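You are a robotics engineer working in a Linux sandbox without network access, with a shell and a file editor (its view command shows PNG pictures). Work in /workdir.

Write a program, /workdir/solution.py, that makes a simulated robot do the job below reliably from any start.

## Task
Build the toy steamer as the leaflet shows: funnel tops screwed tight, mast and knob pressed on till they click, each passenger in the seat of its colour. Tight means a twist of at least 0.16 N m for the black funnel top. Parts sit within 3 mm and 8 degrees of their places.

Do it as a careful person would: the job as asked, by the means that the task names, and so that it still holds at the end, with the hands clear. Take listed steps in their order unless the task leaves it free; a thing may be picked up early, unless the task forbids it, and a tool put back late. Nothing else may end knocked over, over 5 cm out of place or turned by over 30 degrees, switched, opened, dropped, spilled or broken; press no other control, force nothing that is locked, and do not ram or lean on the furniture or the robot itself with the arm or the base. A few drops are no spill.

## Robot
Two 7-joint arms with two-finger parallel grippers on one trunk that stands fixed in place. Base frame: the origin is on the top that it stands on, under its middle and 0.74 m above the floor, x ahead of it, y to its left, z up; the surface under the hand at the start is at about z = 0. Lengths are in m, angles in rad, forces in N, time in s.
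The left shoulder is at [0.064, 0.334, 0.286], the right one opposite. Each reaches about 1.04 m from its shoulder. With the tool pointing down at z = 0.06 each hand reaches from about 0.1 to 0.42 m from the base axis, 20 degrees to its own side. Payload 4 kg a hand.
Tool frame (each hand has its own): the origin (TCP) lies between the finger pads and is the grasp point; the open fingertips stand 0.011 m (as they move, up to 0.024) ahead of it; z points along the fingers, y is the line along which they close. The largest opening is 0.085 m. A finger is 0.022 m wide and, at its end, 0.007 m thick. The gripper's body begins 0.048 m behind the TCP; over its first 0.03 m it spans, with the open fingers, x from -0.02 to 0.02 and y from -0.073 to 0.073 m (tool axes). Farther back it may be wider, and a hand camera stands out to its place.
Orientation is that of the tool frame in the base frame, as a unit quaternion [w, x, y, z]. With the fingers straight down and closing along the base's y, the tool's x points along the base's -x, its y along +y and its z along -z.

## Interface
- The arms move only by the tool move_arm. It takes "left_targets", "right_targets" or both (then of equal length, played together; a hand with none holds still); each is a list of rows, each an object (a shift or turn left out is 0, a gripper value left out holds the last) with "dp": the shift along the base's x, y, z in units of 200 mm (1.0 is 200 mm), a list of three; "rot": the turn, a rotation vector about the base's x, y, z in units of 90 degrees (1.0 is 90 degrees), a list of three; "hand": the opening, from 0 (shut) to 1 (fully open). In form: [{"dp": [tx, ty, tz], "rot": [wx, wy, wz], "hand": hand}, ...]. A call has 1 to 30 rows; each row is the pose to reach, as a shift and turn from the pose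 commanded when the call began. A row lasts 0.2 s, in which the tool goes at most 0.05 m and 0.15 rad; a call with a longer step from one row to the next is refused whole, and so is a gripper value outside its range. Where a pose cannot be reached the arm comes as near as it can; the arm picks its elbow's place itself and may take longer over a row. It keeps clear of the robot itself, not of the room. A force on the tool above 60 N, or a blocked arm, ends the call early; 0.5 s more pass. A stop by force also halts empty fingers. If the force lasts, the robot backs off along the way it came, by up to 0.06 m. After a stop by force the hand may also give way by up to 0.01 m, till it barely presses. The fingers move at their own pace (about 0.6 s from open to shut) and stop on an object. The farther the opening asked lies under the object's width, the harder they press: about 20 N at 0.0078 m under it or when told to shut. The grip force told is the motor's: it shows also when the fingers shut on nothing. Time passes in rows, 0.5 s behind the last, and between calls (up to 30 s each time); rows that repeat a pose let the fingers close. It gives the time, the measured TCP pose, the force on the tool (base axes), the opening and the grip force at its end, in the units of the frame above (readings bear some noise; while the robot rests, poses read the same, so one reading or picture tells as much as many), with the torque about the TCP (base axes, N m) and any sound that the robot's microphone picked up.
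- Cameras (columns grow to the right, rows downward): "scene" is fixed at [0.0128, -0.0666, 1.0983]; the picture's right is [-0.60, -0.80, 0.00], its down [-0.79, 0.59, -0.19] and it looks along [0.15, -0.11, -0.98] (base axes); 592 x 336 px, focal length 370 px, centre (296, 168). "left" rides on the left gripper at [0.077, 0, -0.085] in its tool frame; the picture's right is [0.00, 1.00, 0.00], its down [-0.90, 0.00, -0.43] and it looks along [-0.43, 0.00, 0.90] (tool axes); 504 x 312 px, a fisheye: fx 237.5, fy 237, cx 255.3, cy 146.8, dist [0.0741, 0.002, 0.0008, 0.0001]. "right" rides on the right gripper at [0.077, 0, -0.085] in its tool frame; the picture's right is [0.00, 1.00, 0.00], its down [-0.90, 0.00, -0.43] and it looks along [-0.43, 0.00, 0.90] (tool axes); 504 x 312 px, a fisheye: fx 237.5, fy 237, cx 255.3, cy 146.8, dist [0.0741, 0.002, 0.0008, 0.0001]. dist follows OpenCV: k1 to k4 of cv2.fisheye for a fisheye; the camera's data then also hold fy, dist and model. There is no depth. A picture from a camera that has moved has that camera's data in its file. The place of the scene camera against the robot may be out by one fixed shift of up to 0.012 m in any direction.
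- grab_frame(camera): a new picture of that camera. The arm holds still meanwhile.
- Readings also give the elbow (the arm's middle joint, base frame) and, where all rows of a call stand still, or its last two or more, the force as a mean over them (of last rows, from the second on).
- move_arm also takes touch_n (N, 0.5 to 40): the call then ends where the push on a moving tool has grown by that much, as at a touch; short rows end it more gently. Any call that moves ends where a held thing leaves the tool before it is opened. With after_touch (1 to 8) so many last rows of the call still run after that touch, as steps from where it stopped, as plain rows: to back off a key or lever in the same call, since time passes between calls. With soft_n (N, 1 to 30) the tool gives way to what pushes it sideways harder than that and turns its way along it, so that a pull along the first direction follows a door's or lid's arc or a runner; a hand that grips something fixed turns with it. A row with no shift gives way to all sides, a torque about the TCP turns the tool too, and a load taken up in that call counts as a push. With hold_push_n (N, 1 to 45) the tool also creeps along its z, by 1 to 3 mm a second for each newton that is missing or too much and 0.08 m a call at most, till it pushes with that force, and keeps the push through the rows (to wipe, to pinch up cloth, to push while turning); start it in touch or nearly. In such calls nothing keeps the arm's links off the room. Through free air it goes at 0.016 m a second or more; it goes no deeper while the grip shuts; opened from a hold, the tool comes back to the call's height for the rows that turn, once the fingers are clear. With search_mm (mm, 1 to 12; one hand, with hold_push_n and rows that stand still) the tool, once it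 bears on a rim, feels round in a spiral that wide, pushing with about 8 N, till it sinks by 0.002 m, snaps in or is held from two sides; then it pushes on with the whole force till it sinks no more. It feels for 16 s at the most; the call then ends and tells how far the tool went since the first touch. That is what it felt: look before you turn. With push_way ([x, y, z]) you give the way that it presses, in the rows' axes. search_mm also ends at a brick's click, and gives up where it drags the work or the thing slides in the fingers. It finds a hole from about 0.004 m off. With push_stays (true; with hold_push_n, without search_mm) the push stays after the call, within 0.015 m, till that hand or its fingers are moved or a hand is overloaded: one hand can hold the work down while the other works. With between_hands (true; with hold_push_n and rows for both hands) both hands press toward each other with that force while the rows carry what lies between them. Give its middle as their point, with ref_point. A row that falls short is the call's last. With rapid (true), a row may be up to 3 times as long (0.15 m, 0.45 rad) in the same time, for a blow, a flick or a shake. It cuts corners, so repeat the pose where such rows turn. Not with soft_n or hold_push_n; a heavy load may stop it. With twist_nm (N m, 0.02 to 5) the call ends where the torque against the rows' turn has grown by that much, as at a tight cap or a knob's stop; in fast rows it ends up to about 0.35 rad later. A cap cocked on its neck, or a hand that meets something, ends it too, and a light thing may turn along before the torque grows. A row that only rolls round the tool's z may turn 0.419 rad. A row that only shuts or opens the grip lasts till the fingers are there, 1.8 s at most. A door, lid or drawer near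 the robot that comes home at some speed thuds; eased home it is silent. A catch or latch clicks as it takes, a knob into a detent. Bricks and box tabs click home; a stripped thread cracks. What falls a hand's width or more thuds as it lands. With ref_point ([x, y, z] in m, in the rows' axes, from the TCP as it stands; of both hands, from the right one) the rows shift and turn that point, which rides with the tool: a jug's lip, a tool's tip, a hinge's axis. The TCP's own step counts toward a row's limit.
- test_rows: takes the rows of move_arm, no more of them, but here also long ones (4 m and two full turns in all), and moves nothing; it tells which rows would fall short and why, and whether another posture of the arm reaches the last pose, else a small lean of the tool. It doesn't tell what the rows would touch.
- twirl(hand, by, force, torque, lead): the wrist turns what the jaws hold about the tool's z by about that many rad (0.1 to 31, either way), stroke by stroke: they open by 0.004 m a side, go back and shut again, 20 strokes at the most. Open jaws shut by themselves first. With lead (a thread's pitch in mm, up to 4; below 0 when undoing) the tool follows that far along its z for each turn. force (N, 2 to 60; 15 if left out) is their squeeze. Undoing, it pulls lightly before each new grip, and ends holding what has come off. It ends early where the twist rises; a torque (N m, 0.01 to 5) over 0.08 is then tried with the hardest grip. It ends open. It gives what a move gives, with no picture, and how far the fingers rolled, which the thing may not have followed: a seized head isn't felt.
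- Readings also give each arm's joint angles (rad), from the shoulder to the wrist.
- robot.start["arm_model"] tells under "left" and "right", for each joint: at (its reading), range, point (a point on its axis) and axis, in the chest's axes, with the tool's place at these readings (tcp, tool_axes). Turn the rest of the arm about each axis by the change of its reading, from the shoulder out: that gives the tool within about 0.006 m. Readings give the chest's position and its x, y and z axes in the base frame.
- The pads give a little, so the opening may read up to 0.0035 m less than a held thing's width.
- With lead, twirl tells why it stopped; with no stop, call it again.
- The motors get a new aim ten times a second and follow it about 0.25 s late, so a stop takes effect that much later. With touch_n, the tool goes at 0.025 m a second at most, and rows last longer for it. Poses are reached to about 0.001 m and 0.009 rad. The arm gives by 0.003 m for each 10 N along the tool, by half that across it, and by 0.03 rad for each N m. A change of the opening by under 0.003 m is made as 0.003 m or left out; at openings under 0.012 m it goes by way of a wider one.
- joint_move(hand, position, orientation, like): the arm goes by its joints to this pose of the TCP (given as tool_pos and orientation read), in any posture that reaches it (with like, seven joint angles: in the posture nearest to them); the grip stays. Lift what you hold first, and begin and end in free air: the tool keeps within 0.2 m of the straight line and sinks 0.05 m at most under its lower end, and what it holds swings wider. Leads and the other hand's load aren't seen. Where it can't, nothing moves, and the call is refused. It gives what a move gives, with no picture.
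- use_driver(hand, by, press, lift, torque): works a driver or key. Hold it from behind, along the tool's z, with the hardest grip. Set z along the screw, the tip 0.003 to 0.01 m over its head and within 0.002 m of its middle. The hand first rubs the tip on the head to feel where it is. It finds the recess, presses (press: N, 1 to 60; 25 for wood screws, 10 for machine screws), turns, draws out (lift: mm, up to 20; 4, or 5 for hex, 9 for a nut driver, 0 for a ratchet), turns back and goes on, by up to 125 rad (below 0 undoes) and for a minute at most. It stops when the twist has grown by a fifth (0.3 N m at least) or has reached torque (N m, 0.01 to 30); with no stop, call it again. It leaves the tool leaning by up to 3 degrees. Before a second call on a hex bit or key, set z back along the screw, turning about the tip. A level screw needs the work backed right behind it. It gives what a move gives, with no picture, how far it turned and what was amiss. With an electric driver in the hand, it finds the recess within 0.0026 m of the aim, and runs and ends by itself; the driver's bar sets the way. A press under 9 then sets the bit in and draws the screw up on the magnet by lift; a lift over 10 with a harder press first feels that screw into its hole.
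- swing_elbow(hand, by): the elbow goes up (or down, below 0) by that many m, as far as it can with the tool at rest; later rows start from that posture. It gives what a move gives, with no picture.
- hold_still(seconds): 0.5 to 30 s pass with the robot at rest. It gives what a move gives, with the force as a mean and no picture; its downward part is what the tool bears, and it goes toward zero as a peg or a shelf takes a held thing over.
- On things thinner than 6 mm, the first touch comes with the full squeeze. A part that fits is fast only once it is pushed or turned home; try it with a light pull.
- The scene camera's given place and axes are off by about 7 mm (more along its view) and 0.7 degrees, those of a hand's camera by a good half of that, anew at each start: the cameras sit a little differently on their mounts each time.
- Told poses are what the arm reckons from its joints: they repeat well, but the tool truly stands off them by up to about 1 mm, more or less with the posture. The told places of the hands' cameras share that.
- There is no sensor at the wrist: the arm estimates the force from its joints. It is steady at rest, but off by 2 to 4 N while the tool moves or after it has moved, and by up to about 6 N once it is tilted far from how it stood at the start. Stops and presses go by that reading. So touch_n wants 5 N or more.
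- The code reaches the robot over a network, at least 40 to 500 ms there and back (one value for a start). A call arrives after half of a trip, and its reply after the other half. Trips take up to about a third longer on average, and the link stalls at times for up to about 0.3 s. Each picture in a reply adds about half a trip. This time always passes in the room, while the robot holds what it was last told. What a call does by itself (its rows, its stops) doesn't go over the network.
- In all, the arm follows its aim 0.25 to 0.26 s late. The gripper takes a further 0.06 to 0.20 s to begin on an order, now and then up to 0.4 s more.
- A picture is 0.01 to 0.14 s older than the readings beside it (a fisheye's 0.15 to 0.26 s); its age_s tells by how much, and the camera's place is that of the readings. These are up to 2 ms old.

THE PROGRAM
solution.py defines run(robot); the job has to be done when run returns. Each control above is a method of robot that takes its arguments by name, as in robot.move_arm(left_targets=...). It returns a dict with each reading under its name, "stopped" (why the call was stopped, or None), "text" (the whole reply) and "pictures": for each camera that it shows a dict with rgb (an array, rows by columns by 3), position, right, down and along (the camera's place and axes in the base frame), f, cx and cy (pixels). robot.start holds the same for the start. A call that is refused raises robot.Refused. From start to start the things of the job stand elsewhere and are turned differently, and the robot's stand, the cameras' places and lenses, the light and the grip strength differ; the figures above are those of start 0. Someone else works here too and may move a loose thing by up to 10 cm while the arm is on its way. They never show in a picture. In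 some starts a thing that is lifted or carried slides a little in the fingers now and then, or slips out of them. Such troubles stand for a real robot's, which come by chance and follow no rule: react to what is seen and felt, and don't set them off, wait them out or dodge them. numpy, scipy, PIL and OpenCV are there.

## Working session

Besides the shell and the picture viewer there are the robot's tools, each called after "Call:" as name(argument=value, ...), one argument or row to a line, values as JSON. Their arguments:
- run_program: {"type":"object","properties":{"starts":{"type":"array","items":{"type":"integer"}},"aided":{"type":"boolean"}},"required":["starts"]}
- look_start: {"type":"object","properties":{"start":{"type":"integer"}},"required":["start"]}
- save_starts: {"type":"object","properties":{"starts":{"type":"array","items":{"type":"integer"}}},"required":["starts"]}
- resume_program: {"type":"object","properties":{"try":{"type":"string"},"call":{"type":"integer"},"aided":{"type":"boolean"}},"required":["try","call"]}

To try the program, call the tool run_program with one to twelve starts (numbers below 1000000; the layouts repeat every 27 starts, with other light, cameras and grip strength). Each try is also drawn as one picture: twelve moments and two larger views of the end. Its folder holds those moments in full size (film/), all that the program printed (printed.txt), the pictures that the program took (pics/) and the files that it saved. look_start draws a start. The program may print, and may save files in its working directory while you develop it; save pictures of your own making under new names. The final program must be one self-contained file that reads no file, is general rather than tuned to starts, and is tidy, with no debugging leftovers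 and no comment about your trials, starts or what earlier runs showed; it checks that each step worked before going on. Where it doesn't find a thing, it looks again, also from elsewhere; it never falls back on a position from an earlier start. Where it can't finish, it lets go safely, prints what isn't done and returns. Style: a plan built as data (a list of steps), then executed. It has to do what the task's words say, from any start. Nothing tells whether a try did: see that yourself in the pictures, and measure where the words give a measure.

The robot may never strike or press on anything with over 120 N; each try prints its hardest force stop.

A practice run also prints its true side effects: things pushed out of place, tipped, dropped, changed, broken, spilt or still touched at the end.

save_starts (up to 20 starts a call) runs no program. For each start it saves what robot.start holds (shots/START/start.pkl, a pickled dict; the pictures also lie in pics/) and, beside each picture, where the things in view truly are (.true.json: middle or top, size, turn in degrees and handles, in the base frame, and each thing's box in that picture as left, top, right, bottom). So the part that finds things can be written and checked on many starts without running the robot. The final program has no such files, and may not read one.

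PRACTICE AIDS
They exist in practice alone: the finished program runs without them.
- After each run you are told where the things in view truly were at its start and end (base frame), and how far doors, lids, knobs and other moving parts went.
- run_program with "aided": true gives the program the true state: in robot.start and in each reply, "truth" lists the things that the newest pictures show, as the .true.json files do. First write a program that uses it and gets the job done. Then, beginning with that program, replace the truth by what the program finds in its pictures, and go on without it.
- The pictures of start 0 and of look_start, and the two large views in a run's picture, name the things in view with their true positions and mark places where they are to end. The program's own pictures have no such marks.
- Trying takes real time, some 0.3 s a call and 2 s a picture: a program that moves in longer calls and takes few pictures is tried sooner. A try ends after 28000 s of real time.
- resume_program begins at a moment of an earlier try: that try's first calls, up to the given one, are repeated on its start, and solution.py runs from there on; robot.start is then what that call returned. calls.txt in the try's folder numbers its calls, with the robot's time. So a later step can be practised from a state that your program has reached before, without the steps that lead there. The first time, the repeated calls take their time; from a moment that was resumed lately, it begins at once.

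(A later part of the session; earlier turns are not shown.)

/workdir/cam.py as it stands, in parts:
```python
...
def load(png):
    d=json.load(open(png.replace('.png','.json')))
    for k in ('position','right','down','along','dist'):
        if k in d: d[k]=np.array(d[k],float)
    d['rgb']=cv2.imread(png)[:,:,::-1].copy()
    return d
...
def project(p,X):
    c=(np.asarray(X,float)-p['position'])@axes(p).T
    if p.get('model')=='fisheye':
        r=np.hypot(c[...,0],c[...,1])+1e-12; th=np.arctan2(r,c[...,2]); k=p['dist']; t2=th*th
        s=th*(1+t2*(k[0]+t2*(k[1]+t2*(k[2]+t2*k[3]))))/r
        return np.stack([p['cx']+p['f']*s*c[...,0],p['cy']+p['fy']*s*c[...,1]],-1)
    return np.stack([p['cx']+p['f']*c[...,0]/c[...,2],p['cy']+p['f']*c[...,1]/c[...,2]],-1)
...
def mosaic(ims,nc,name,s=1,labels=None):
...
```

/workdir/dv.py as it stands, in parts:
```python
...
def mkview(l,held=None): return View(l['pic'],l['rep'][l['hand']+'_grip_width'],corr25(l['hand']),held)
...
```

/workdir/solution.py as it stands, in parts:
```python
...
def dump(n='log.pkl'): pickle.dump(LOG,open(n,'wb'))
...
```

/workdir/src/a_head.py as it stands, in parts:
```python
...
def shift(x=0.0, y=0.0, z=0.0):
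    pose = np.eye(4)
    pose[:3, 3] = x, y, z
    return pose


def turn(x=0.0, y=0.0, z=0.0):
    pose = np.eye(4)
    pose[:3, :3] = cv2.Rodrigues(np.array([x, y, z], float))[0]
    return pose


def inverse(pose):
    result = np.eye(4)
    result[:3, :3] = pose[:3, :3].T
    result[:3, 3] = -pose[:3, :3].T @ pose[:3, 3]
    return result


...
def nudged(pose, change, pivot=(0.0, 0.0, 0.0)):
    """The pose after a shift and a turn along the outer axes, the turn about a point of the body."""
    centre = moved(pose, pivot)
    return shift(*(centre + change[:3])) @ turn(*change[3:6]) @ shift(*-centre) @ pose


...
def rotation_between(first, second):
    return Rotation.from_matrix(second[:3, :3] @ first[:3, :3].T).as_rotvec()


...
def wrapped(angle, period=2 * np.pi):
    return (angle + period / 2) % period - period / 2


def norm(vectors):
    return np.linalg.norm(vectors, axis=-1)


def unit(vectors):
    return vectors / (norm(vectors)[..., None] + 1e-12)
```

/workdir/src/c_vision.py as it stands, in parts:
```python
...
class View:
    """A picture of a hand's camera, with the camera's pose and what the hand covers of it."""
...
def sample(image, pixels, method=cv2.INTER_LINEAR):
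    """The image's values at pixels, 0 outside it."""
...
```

View /workdir/v/a.png

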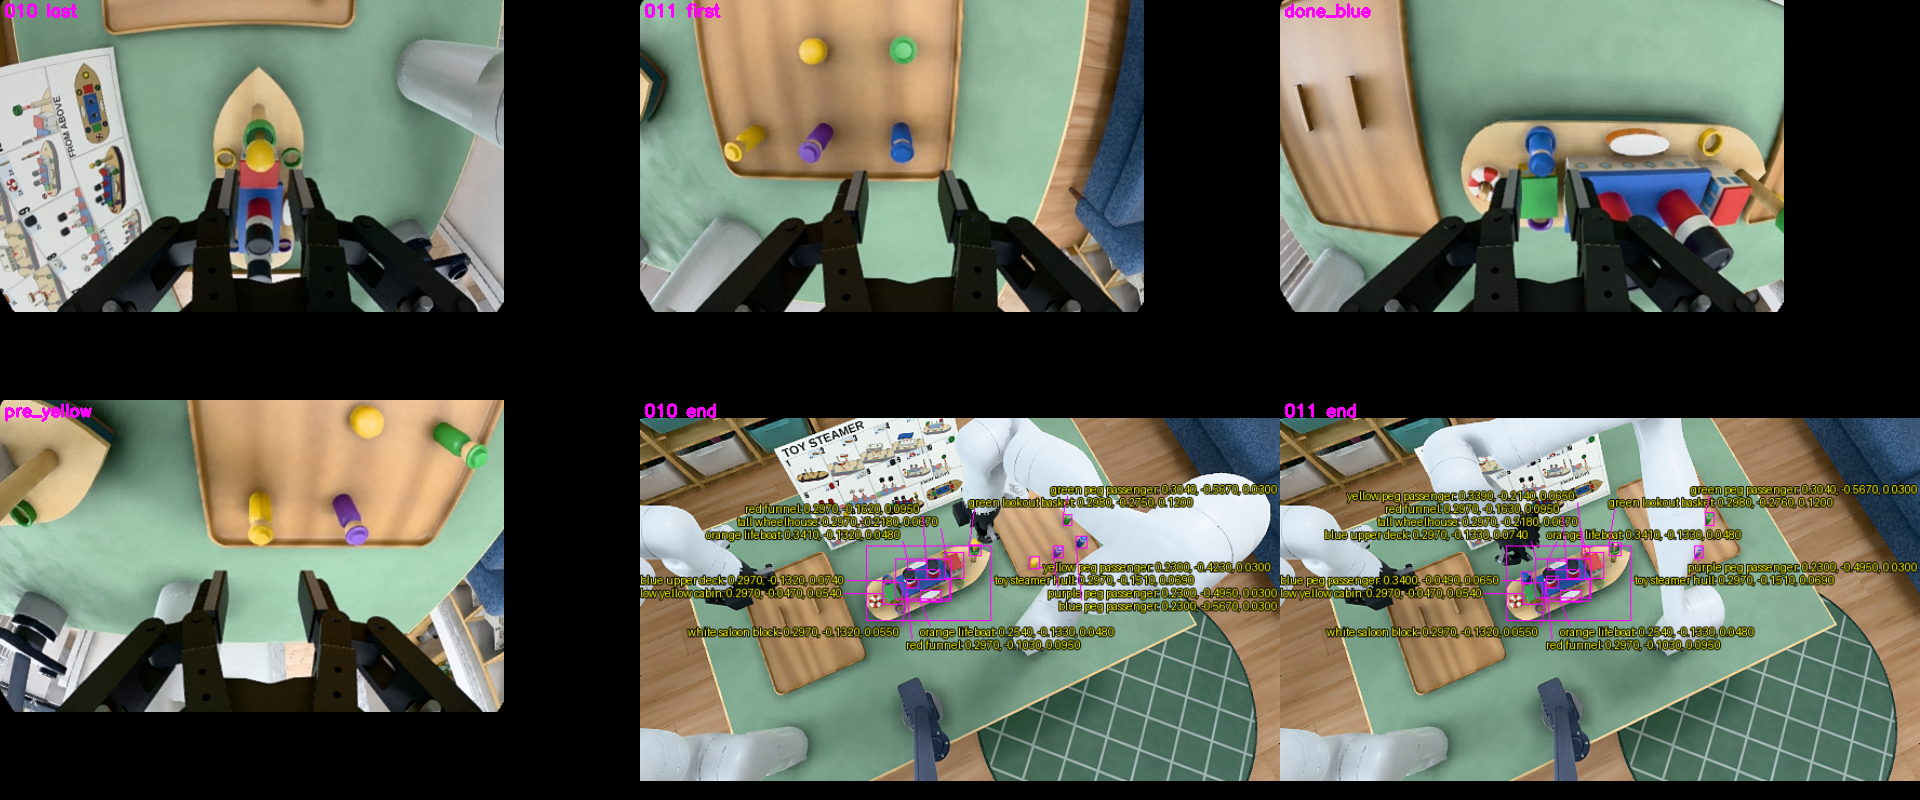

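```bash
cd /workdir
python - <<'EOF'
from dv import *
s=pickle.load(open('shots/25/start.pkl','rb'))
for h in ('left','right'):
    m=s['arm_model'][h]
    print(h,{k:(v if k!='joints' else None) for k,v in m.items()} if isinstance(m,dict) else m)
    if isinstance(m,dict) and 'joints' in m:
        for j in m['joints']: print('  ',j)
def posture(sh,tool):
    d=tool[:3,3]-0.3095*tool[:3,2]-sh;D=norm(d);a,b=.4208,.3143
    az=np.arctan2(d[1],d[0]);el=np.pi-np.arccos((a*a+b*b-D*D)/(2*a*b));j2=np.arctan2(norm(d[:2]),d[2])-np.arccos((a*a+D*D-b*b)/(2*a*D))
    R=(turn(z=az)@turn(y=j2+el))[:3,:3].T@tool[:3,:3]
    return np.array([az,j2,0,el,-np.arctan2(R[1,2],R[0,2]),np.arccos(R[2,2]),wrapped(np.pi-np.arctan2(R[2,1],-R[2,0]))])
L=pickle.load(open('runs/005_start25/log.pkl','rb'))
for l in L[::3]:
    h=l['hand'];r=l['rep'];q=r[h+'_orientation'];T=shift(*r[h+'_tool_pos']);T[:3,:3]=Rotation.from_quat([*q[1:],q[0]]).as_matrix()
    v=View(l['pic'],0.085)
    print(h,np.array(r[h+'_joint angles']),posture(np.array([.06,.33 if h=='left' else -.33,.286]),T),(v.tool[:3,3]-T[:3,3])*1000,rotation_between(T,v.tool)*1000)
EOF
```

```text
left {'at': [0.68871, 0.53075, -0.03351, 0.96639, 0.0171, 1.64567, 2.42513], 'range': [[-3.05433, 3.05433], [-2.19911, 2.19911], [-3.05433, 3.05433], [0.03491, 2.53073], [-3.05433, 3.05433], [-2.04204, 2.04204], [-3.05433, 3.05433]], 'point': [[0.06, 0.33, -0.1283], [0.0634, 0.3342, 0.0], [0.1497, 0.2714, 0.1815], [0.2277, 0.1989, 0.363], [0.3803, 0.0576, 0.3785], [0.4598, -0.0119, 0.3863], [0.4596, -0.0119, 0.2189]], 'axis': [[0.0, 0.0, -1.0], [0.6356, 0.772, 0.0], [0.3908, -0.3217, 0.8624], [0.6575, 0.7532, -0.017], [0.7521, -0.6549, 0.0739], [0.6567, 0.7542, 0.0001], [-0.0006, 0.0007, -1.0]], 'slides': [False, False, False, False, False, False, False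], 'tcp': [0.4595, -0.0118, 0.0768], 'tool_axes': [[-1.0, -0.0001, 0.0006], [-0.0001, 1.0, 0.0007], [-0.0006, 0.0007, -1.0]]}
right {'at': [-0.32673, 0.46042, 0.39968, 1.46381, -0.18221, 1.25245, -2.39442], 'range': [[-3.05433, 3.05433], [-2.19911, 2.19911], [-3.05433, 3.05433], [0.03491, 2.53073], [-3.05433, 3.05433], [-2.04204, 2.04204], [-3.05433, 3.05433]], 'point': [[0.06, -0.33, -0.1283], [0.0583, -0.3351, 0.0], [0.1448, -0.3711, 0.1885], [0.2373, -0.3963, 0.3759], [0.3868, -0.5259, 0.3099], [0.4608, -0.5941, 0.2769], [0.4611, -0.5942, 0.1095]], 'axis': [[0.0, 0.0, 1.0], [0.3209, 0.9471, 0.0], [-0.4208, 0.1426, -0.8959], [0.6258, 0.7606, -0.1729], [-0.6979, 0.645, 0.3113], [0.6785, 0.7346, -0.0007], [-0.0009, 0.0018, 1.0]], 'slides': [False, False, False, False, False, False, False], 'tcp': [0.4612, -0.5945, -0.0326], 'tool_axes': [[-1.0, -0.0015, -0.0009], [-0.0015, 1.0, -0.0018], [0.0009, -0.0018, -1.0]]}
left [ 0.95  0.62 -0.09  1.25  0.06  1.27  2.1 ] [-1.01  0.62  0.    1.26 -0.    1.26 -2.14] [1.07 0.13 0.47] [ 1.08  0.33 -0.81]
left [ 1.58  0.56  0.65  1.46 -0.35  1.23 -0.88] [-1.18  0.51  0.    1.44 -0.    1.18  1.18] [0.72 0.19 0.41] [-0.97 -0.52  0.04]
left [ 1.09  0.39  0.16  1.75 -0.29  0.81  0.8 ] [-0.98  0.4   0.    1.74  0.2   0.8  -0.72] [0.93 0.53 0.55] [-0.72 -0.41 -2.67]
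left [ 0.83  0.81 -0.23  1.13  0.02  1.31  2.15] [-0.93  0.8   0.    1.13  0.15  1.31 -2.25] [0.74 0.14 0.54] [ 0.2  -0.43 -1.54]
left [ 0.43  0.14  0.16  2.12 -0.03  0.88  1.32] [-0.29  0.14  0.    2.12  0.    0.88 -1.28] [1.06 0.23 0.57] [-0.07 -1.19 -1.65]
left [ 0.39  0.37  0.09  2.18 -0.06  0.6   1.31] [-0.33  0.37  0.    2.18  0.    0.6  -1.24] [0.86 0.16 0.76] [-0.46 -1.55 -2.44]
left [ 0.83  0.23  0.02  2.42 -0.01  0.49  0.77] [-0.82  0.23  0.    2.42 -0.    0.49 -0.75] [0.82 0.24 0.55] [-0.69  0.67  0.25]
left [ 0.51  0.69 -0.65  1.91  0.63  1.19  0.04] [-0.96  0.58  0.    1.93 -0.29  1.02 -0.41] [0.85 0.47 0.69] [ 0.74 -0.1  -0.47]
right [-0.45  0.07  0.17  2.09 -0.02  0.99  0.62] [-0.6   0.07  0.    2.08 -0.    0.99  0.6 ] [ 0.08  0.85 -1.16] [-0.04  0.67 -0.43]
right [ 0.03  0.13  0.24  2.45  0.43  0.55 -1.73] [-0.18  0.13  0.    2.45  0.49  0.57 -1.8 ] [ 0.54  0.66 -1.04] [ 0.11  1.82 -1.16]
right [-0.89  0.9   0.04  1.31 -0.39  1.46 -0.5 ] [-0.91  0.9   0.    1.31 -0.37  1.45 -0.52] [ 0.58  1.13 -0.57] [ 0.36 -0.13  0.38]
right [ 1.7   0.15  1.02  2.06 -0.15  1.01 -1.65] [ 0.81  0.11  0.    2.04  0.    0.99 -1.86] [ 0.7   0.97 -0.6 ] [-0.46  1.58 -1.04]
right [ 0.96  0.77  1.02  1.62 -0.61  1.58  0.21] [ 0.38  0.59  0.    1.59 -0.16  1.37 -0.31] [-0.52  0.73 -0.84] [ 1.64  0.85 -2.21]
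```

```bash
cd /workdir; df -h . | tail -1; du -sh runs/*; ls runs/011_start25/pics | head -8; ls runs/011_start25/pics | wc -l; cat runs/011_start25/pics/$(ls runs/011_start25/pics | grep json | tail -1); python - <<'EOF'
import pickle,cv2,glob,numpy as np
B=pickle.load(open('runs/011_start25/log.pkl','rb'))
f=sorted(glob.glob('runs/011_start25/pics/*.png'))[-1];print(f,np.abs(cv2.imread(f)[:,:,::-1].astype(int)-B[-1]['pic']['rgb']).max(),B[-1]['pic'].keys())
EOF
```

```text
/dev/vda        252G  1.6G   80G   2% /
844K	runs/002_start1
9.4M	runs/004_start0
33M	runs/005_start25
41M	runs/006_start25
8.5M	runs/007_start25
9.9M	runs/008_start25
8.8M	runs/009_start25
24M	runs/010_start25
16M	runs/011_start25
464_right.json
464_right.png
470_right.json
470_right.png
477_right.json
477_right.png
481_right.json
481_right.png
32
{"position": [0.4015, -0.0231, 0.3155], "right": [0.6035, -0.7922, 0.0905], "down": [-0.6802, -0.4523, 0.5768], "along": [-0.416, -0.4096, -0.8119], "f": 237.5, "cx": 255.3, "cy": 146.8, "fy": 237.0, "dist": [0.0741, 0.002, 0.0008, 0.0001], "model": "fisheye", "age_s": 0.182}runs/011_start25/pics/533_right.png 0 dict_keys(['position', 'right', 'down', 'along', 'f', 'cx', 'cy', 'fy', 'dist', 'model', 'age_s', 'rgb'])
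```

```bash
cd /workdir; python - <<'EOF'
from dv import *
import cam
L=pickle.load(open('runs/005_start25/log.pkl','rb'))
ims=[]
for i,(x0,y0) in ((11,(0.15,0.03)),(22,(0.15,-0.66))):
    v=mkview(L[i]);a,b=np.meshgrid(np.arange(400)*MM+x0,np.arange(330)*MM+y0)
    im=sample(v.rgb,v.project(np.dstack([a,b,np.full(a.shape,0.013)])),cv2.INTER_CUBIC).clip(0,255).astype(np.uint8)
    im=cv2.resize(im,None,fx=2,fy=2,interpolation=cv2.INTER_CUBIC)
    for k in range(0,400,50): cv2.line(im,(2*k,0),(2*k,12),(255,0,255),1);cv2.putText(im,f'{x0+k*MM:.2f}',(2*k,26),0,0.4,(255,0,255),1)
    for k in range(50,330,50): cv2.line(im,(0,2*k),(12,2*k),(255,0,255),1);cv2.putText(im,f'{y0+k*MM:.2f}',(14,2*k),0,0.4,(255,0,255),1)
    ims.append(im)
mosaic(ims,2,'v/a.png')
EOF
```

```text
(no output)
```

View /workdir/v/a.png

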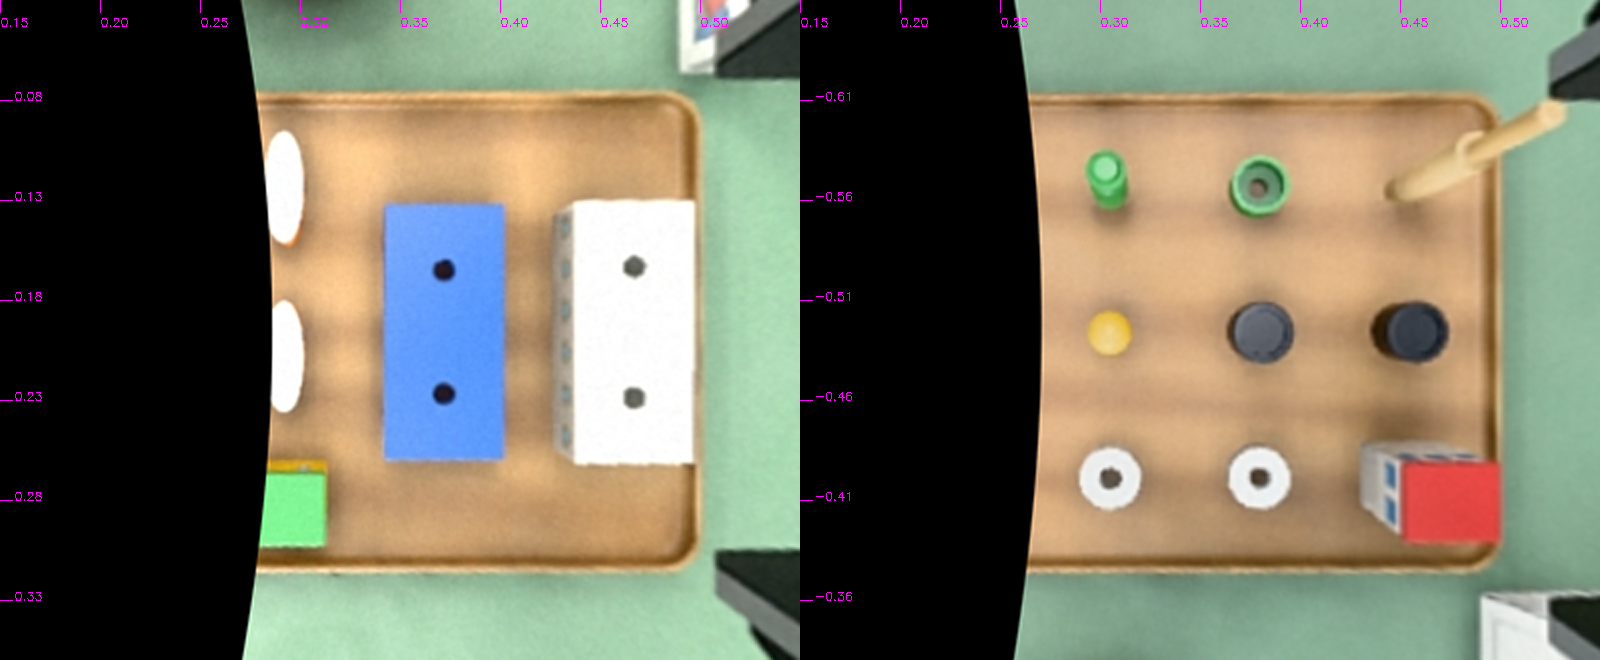

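```bash
cd /workdir; cat > src/d_arm.py <<'EOF'
# ---------------------------------------------------------------- arms

UPPER_ARM, FOREARM, HAND_LENGTH = 0.4208, 0.3143, 0.3095
JOINT_LIMITS = np.array([2.9, 2.1, 2.9, 2.49, 2.9, 1.95, 2.9])
MOST_ROWS = 30


class Trouble(Exception):
    """An attempt did not go as planned."""


def pointing(yaw, lean=0.0):
    """The tool pointing down with its camera toward yaw, and leaning over to the camera's side by lean."""
    return turn(z=yaw) @ turn(y=lean) @ turn(x=np.pi)


class Arm:
    """One arm. It takes and gives poses as its own camera sees them, which is a little off its readings."""

    def __init__(self, robot, side):
        self.robot, self.side = robot, side
        model = robot.start["arm_model"][side]
        self.shoulder = np.array(robot.start["chest position"]) + [*model["point"][0][:2], 0]
        self.senses = np.where(np.arange(7) % 2, 1, np.sign(model["axis"][0][2]))
        self.correction = np.eye(4)
        self.bias = np.zeros(3)
        self.held = None
        self.note(robot.start)
        self.aim = self.measured

    def note(self, reply):
        w, x, y, z = reply[f"{self.side}_orientation"]
        self.measured = shift(*reply[f"{self.side}_tool_pos"])
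        self.measured[:3, :3] = Rotation.from_quat([x, y, z, w]).as_matrix()
        self.opening = reply[f"{self.side}_grip_width"]
        self.joints = np.array(reply[f"{self.side}_joint angles"])
        return reply

    @property
    def tool(self):
        return shift(*self.bias) @ self.aim

    def posture(self, tool):
        """The joint angles that put the tool there with the elbow up, or None."""
        wrist = tool[:3, 3] - HAND_LENGTH * tool[:3, 2] - self.shoulder
        span = norm(wrist)
        if not 0.2 < span < UPPER_ARM + FOREARM - 0.015 or norm(wrist[:2]) < 0.12:
            return None
        swing = np.arctan2(wrist[1], wrist[0])
        bend = np.arccos((span ** 2 - UPPER_ARM ** 2 - FOREARM ** 2) / (2 * UPPER_ARM * FOREARM))
        tilt = np.arccos(wrist[2] / span) - np.arcsin(FOREARM * np.sin(bend) / span)
        hand = (inverse(turn(z=swing) @ turn(y=tilt + bend)) @ tool)[:3, :3]
        joints = np.array([swing, tilt, 0, bend, -np.arctan2(hand[1, 2], hand[0, 2]), np.arccos(hand[2, 2]),
                           wrapped(np.pi - np.arctan2(hand[2, 1], -hand[2, 0]))])
        return joints * self.senses if (np.abs(joints) < JOINT_LIMITS).all() and joints[5] > 0.25 else None

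    def tool_at(self, joints):
        q = joints * self.senses
        return (shift(*self.shoulder) @ turn(z=q[0]) @ turn(y=q[1]) @ shift(z=UPPER_ARM) @ turn(z=-q[2])
                @ turn(y=q[3]) @ shift(z=FOREARM) @ turn(z=-q[4]) @ turn(y=q[5]) @ shift(z=HAND_LENGTH)
                @ turn(z=np.pi - q[6]))

    def play(self, ways, spins, opening=None, **options):
        """Plays rows of shifts and turns from the present aim, and keeps track of where the aim ends up."""
        rows = [{"dp": (way / 0.2).tolist(), "rot": (spin / (np.pi / 2)).tolist()} for way, spin in zip(ways, spins)]
        if opening is not None:
            rows[0]["hand"] = float(np.clip(opening / MAX_OPENING, 0, 1))
        reply = self.note(self.robot.move_arm(**{f"{self.side}_targets": rows}, **options))
        start, goal = self.aim, nudged(self.aim, np.r_[ways[-1], spins[-1]])
        if reply["stopped"] and not spins[-1].any():
            line = unit(ways[-1])
            goal = shift(*line * (line @ (self.measured - start)[:3, 3])) @ start
        arrived = norm((self.measured - goal)[:3, 3]) < 4 * MM and norm(rotation_between(goal, self.measured)) < 0.03
        self.aim = goal if arrived else self.measured
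        return reply, arrived

    def move(self, target, step=0.04, opening=None):
        """Goes to a pose in a straight line through free air."""
        way, spin = (target - self.tool)[:3, 3], rotation_between(self.tool, target)
        count = int(max(1, np.ceil(norm(way) / step), np.ceil(norm(spin) / 0.13)))
        if count >= MOST_ROWS:
            self.move(nudged(self.tool, np.r_[way, spin] / 2), step, opening)
            return self.move(target, step, opening)
        shares = np.r_[np.arange(1, count + 1) / count, 1][:, None]
        reply, arrived = self.play(shares * way, shares * spin, opening)
        if reply["stopped"] or not arrived:
            raise Trouble(f"the {self.side} arm did not get there ({reply['stopped'] or 'out of reach'})")

    def swing(self, target):
        """Goes to a pose by the joints, and ends with the elbow up."""
        goal = shift(*-self.bias) @ target
        x, y, z, w = Rotation.from_matrix(goal[:3, :3]).as_quat().tolist()
        try:
            reply = self.note(self.robot.joint_move(hand=self.side, position=goal[:3, 3].tolist(),
                                                    orientation=[w, x, y, z], like=self.posture(target).tolist()))
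        except self.robot.Refused as refusal:
            raise Trouble(f"the {self.side} arm refused to go there ({refusal})")
        arrived = norm((self.measured - goal)[:3, 3]) < 6 * MM and not reply["stopped"]
        self.aim = goal if arrived else self.measured
        if not arrived:
            raise Trouble(f"the {self.side} arm did not get there ({reply['stopped']})")

    def set_opening(self, opening):
        self.play(np.zeros((1, 3)), np.zeros((1, 3)), opening)

    def look(self):
        self.note(self.robot.hold_still(seconds=0.5))
        picture = self.robot.grab_frame(camera=self.side)["pictures"][self.side]
        view = View(picture, self.opening, self.correction, self.held)
        self.bias = (view.tool - self.measured)[:3, 3]
        return view


EOF
cat > devtail.py <<'EOF'


class _Recorder:
    def __init__(self, robot):
        self._robot, self.start, self.Refused = robot, robot.start, robot.Refused
        self.log = [("start", {}, robot.start)]

    def __getattr__(self, name):
        def call(**kwargs):
            try:
                reply = getattr(self._robot, name)(**kwargs)
            except self.Refused as refusal:
                self.log.append((name, kwargs, str(refusal)))
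                raise
            self.log.append((name, kwargs, {**reply, "pictures": {k: {a: b for a, b in p.items() if a != "rgb"}
                                                                  for k, p in reply.get("pictures", {}).items()}}))
            return reply
        return call


_plain_run = run


def run(robot):
    import pickle, time, traceback
    global REC
    REC = _Recorder(robot)
    np.set_printoptions(precision=2, suppress=True, linewidth=200)
    began = time.time(), time.process_time()
    try:
        _plain_run(REC)
    except Exception:
        traceback.print_exc(file=__import__("sys").stdout)
    finally:
        pickle.dump(REC.log, open("log.pkl", "wb"))
        print("\n" * 3 + f"real {time.time() - began[0]:.0f} s cpu {time.process_time() - began[1]:.0f} s")
EOF
(cat src/[a-d]_*.py; cat <<'EOF'
def viewpoint(target,distance,yaw,lean,above=8*DEG):
    t=pointing(yaw,lean);cam=t@CAMERA_MOUNT
    ray=cam[:3,:3]@np.array([0,-np.sin(above),np.cos(above)])
    return shift(*(np.array(target)-distance*ray-cam[:3,3]))@t
def run(robot):
    L,R=Arm(robot,'left'),Arm(robot,'right')
    def go(A,*a):
        T=viewpoint(*a)
        if A.posture(T) is None: print('unreach',a);return
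        t0=REC.log[-1][2].get('t') if isinstance(REC.log[-1][2],dict) else None
        try: A.swing(T)
        except Trouble as e: print(e);return
        e1=(A.measured-A.aim)[:3,3]*1000,rotation_between(A.aim,A.measured)*1000;t=REC.log[-1][2]['t']
        A.look();e2=(A.measured-A.aim)[:3,3]*1000
        print(A.side,t,T[:3,3],'err',*e1,e2,'dq',A.joints-A.posture(T),'fk',(A.tool_at(A.joints)-A.measured)[:3,3]*1000)
    go(R,(0.33,-0.5,0),0.36,0,-10*DEG)
    go(R,(0.33,-0.5,0),0.28,-20*DEG,0)
    go(R,(0.15,-0.5,0),0.36,-30*DEG,20*DEG)
    R.swing(shift(0.29,-0.6,0.3)@pointing(-0.87))
    go(L,(0.38,-0.15,0),0.42,0,-15*DEG)
    for yaw,lean,d in ((0,0,.29),(-90,-10,.29),(90,-10,.29),(0,25,.29),(180,10,.29)): go(L,(0.3,-0.15,0.04),d,yaw*DEG,lean*DEG)
    go(L,(0.33,0.2,0),0.36,0,-10*DEG)
    go(L,(0.33,0.2,0),0.28,-20*DEG,0)
    go(L,(0.1,0.22,0),0.36,-40*DEG,20*DEG)
    L.swing(shift(0.29,0.6,0.3)@pointing(0.87))
    for yaw,lean,d in ((0,0,.29),(-90,-10,.29),(90,-10,.29),(0,25,.29),(180,10,.29)): go(R,(0.3,-0.15,0.04),d,yaw*DEG,lean*DEG)
EOF
cat devtail.py) > solution.py
```

```text
(no output)
```

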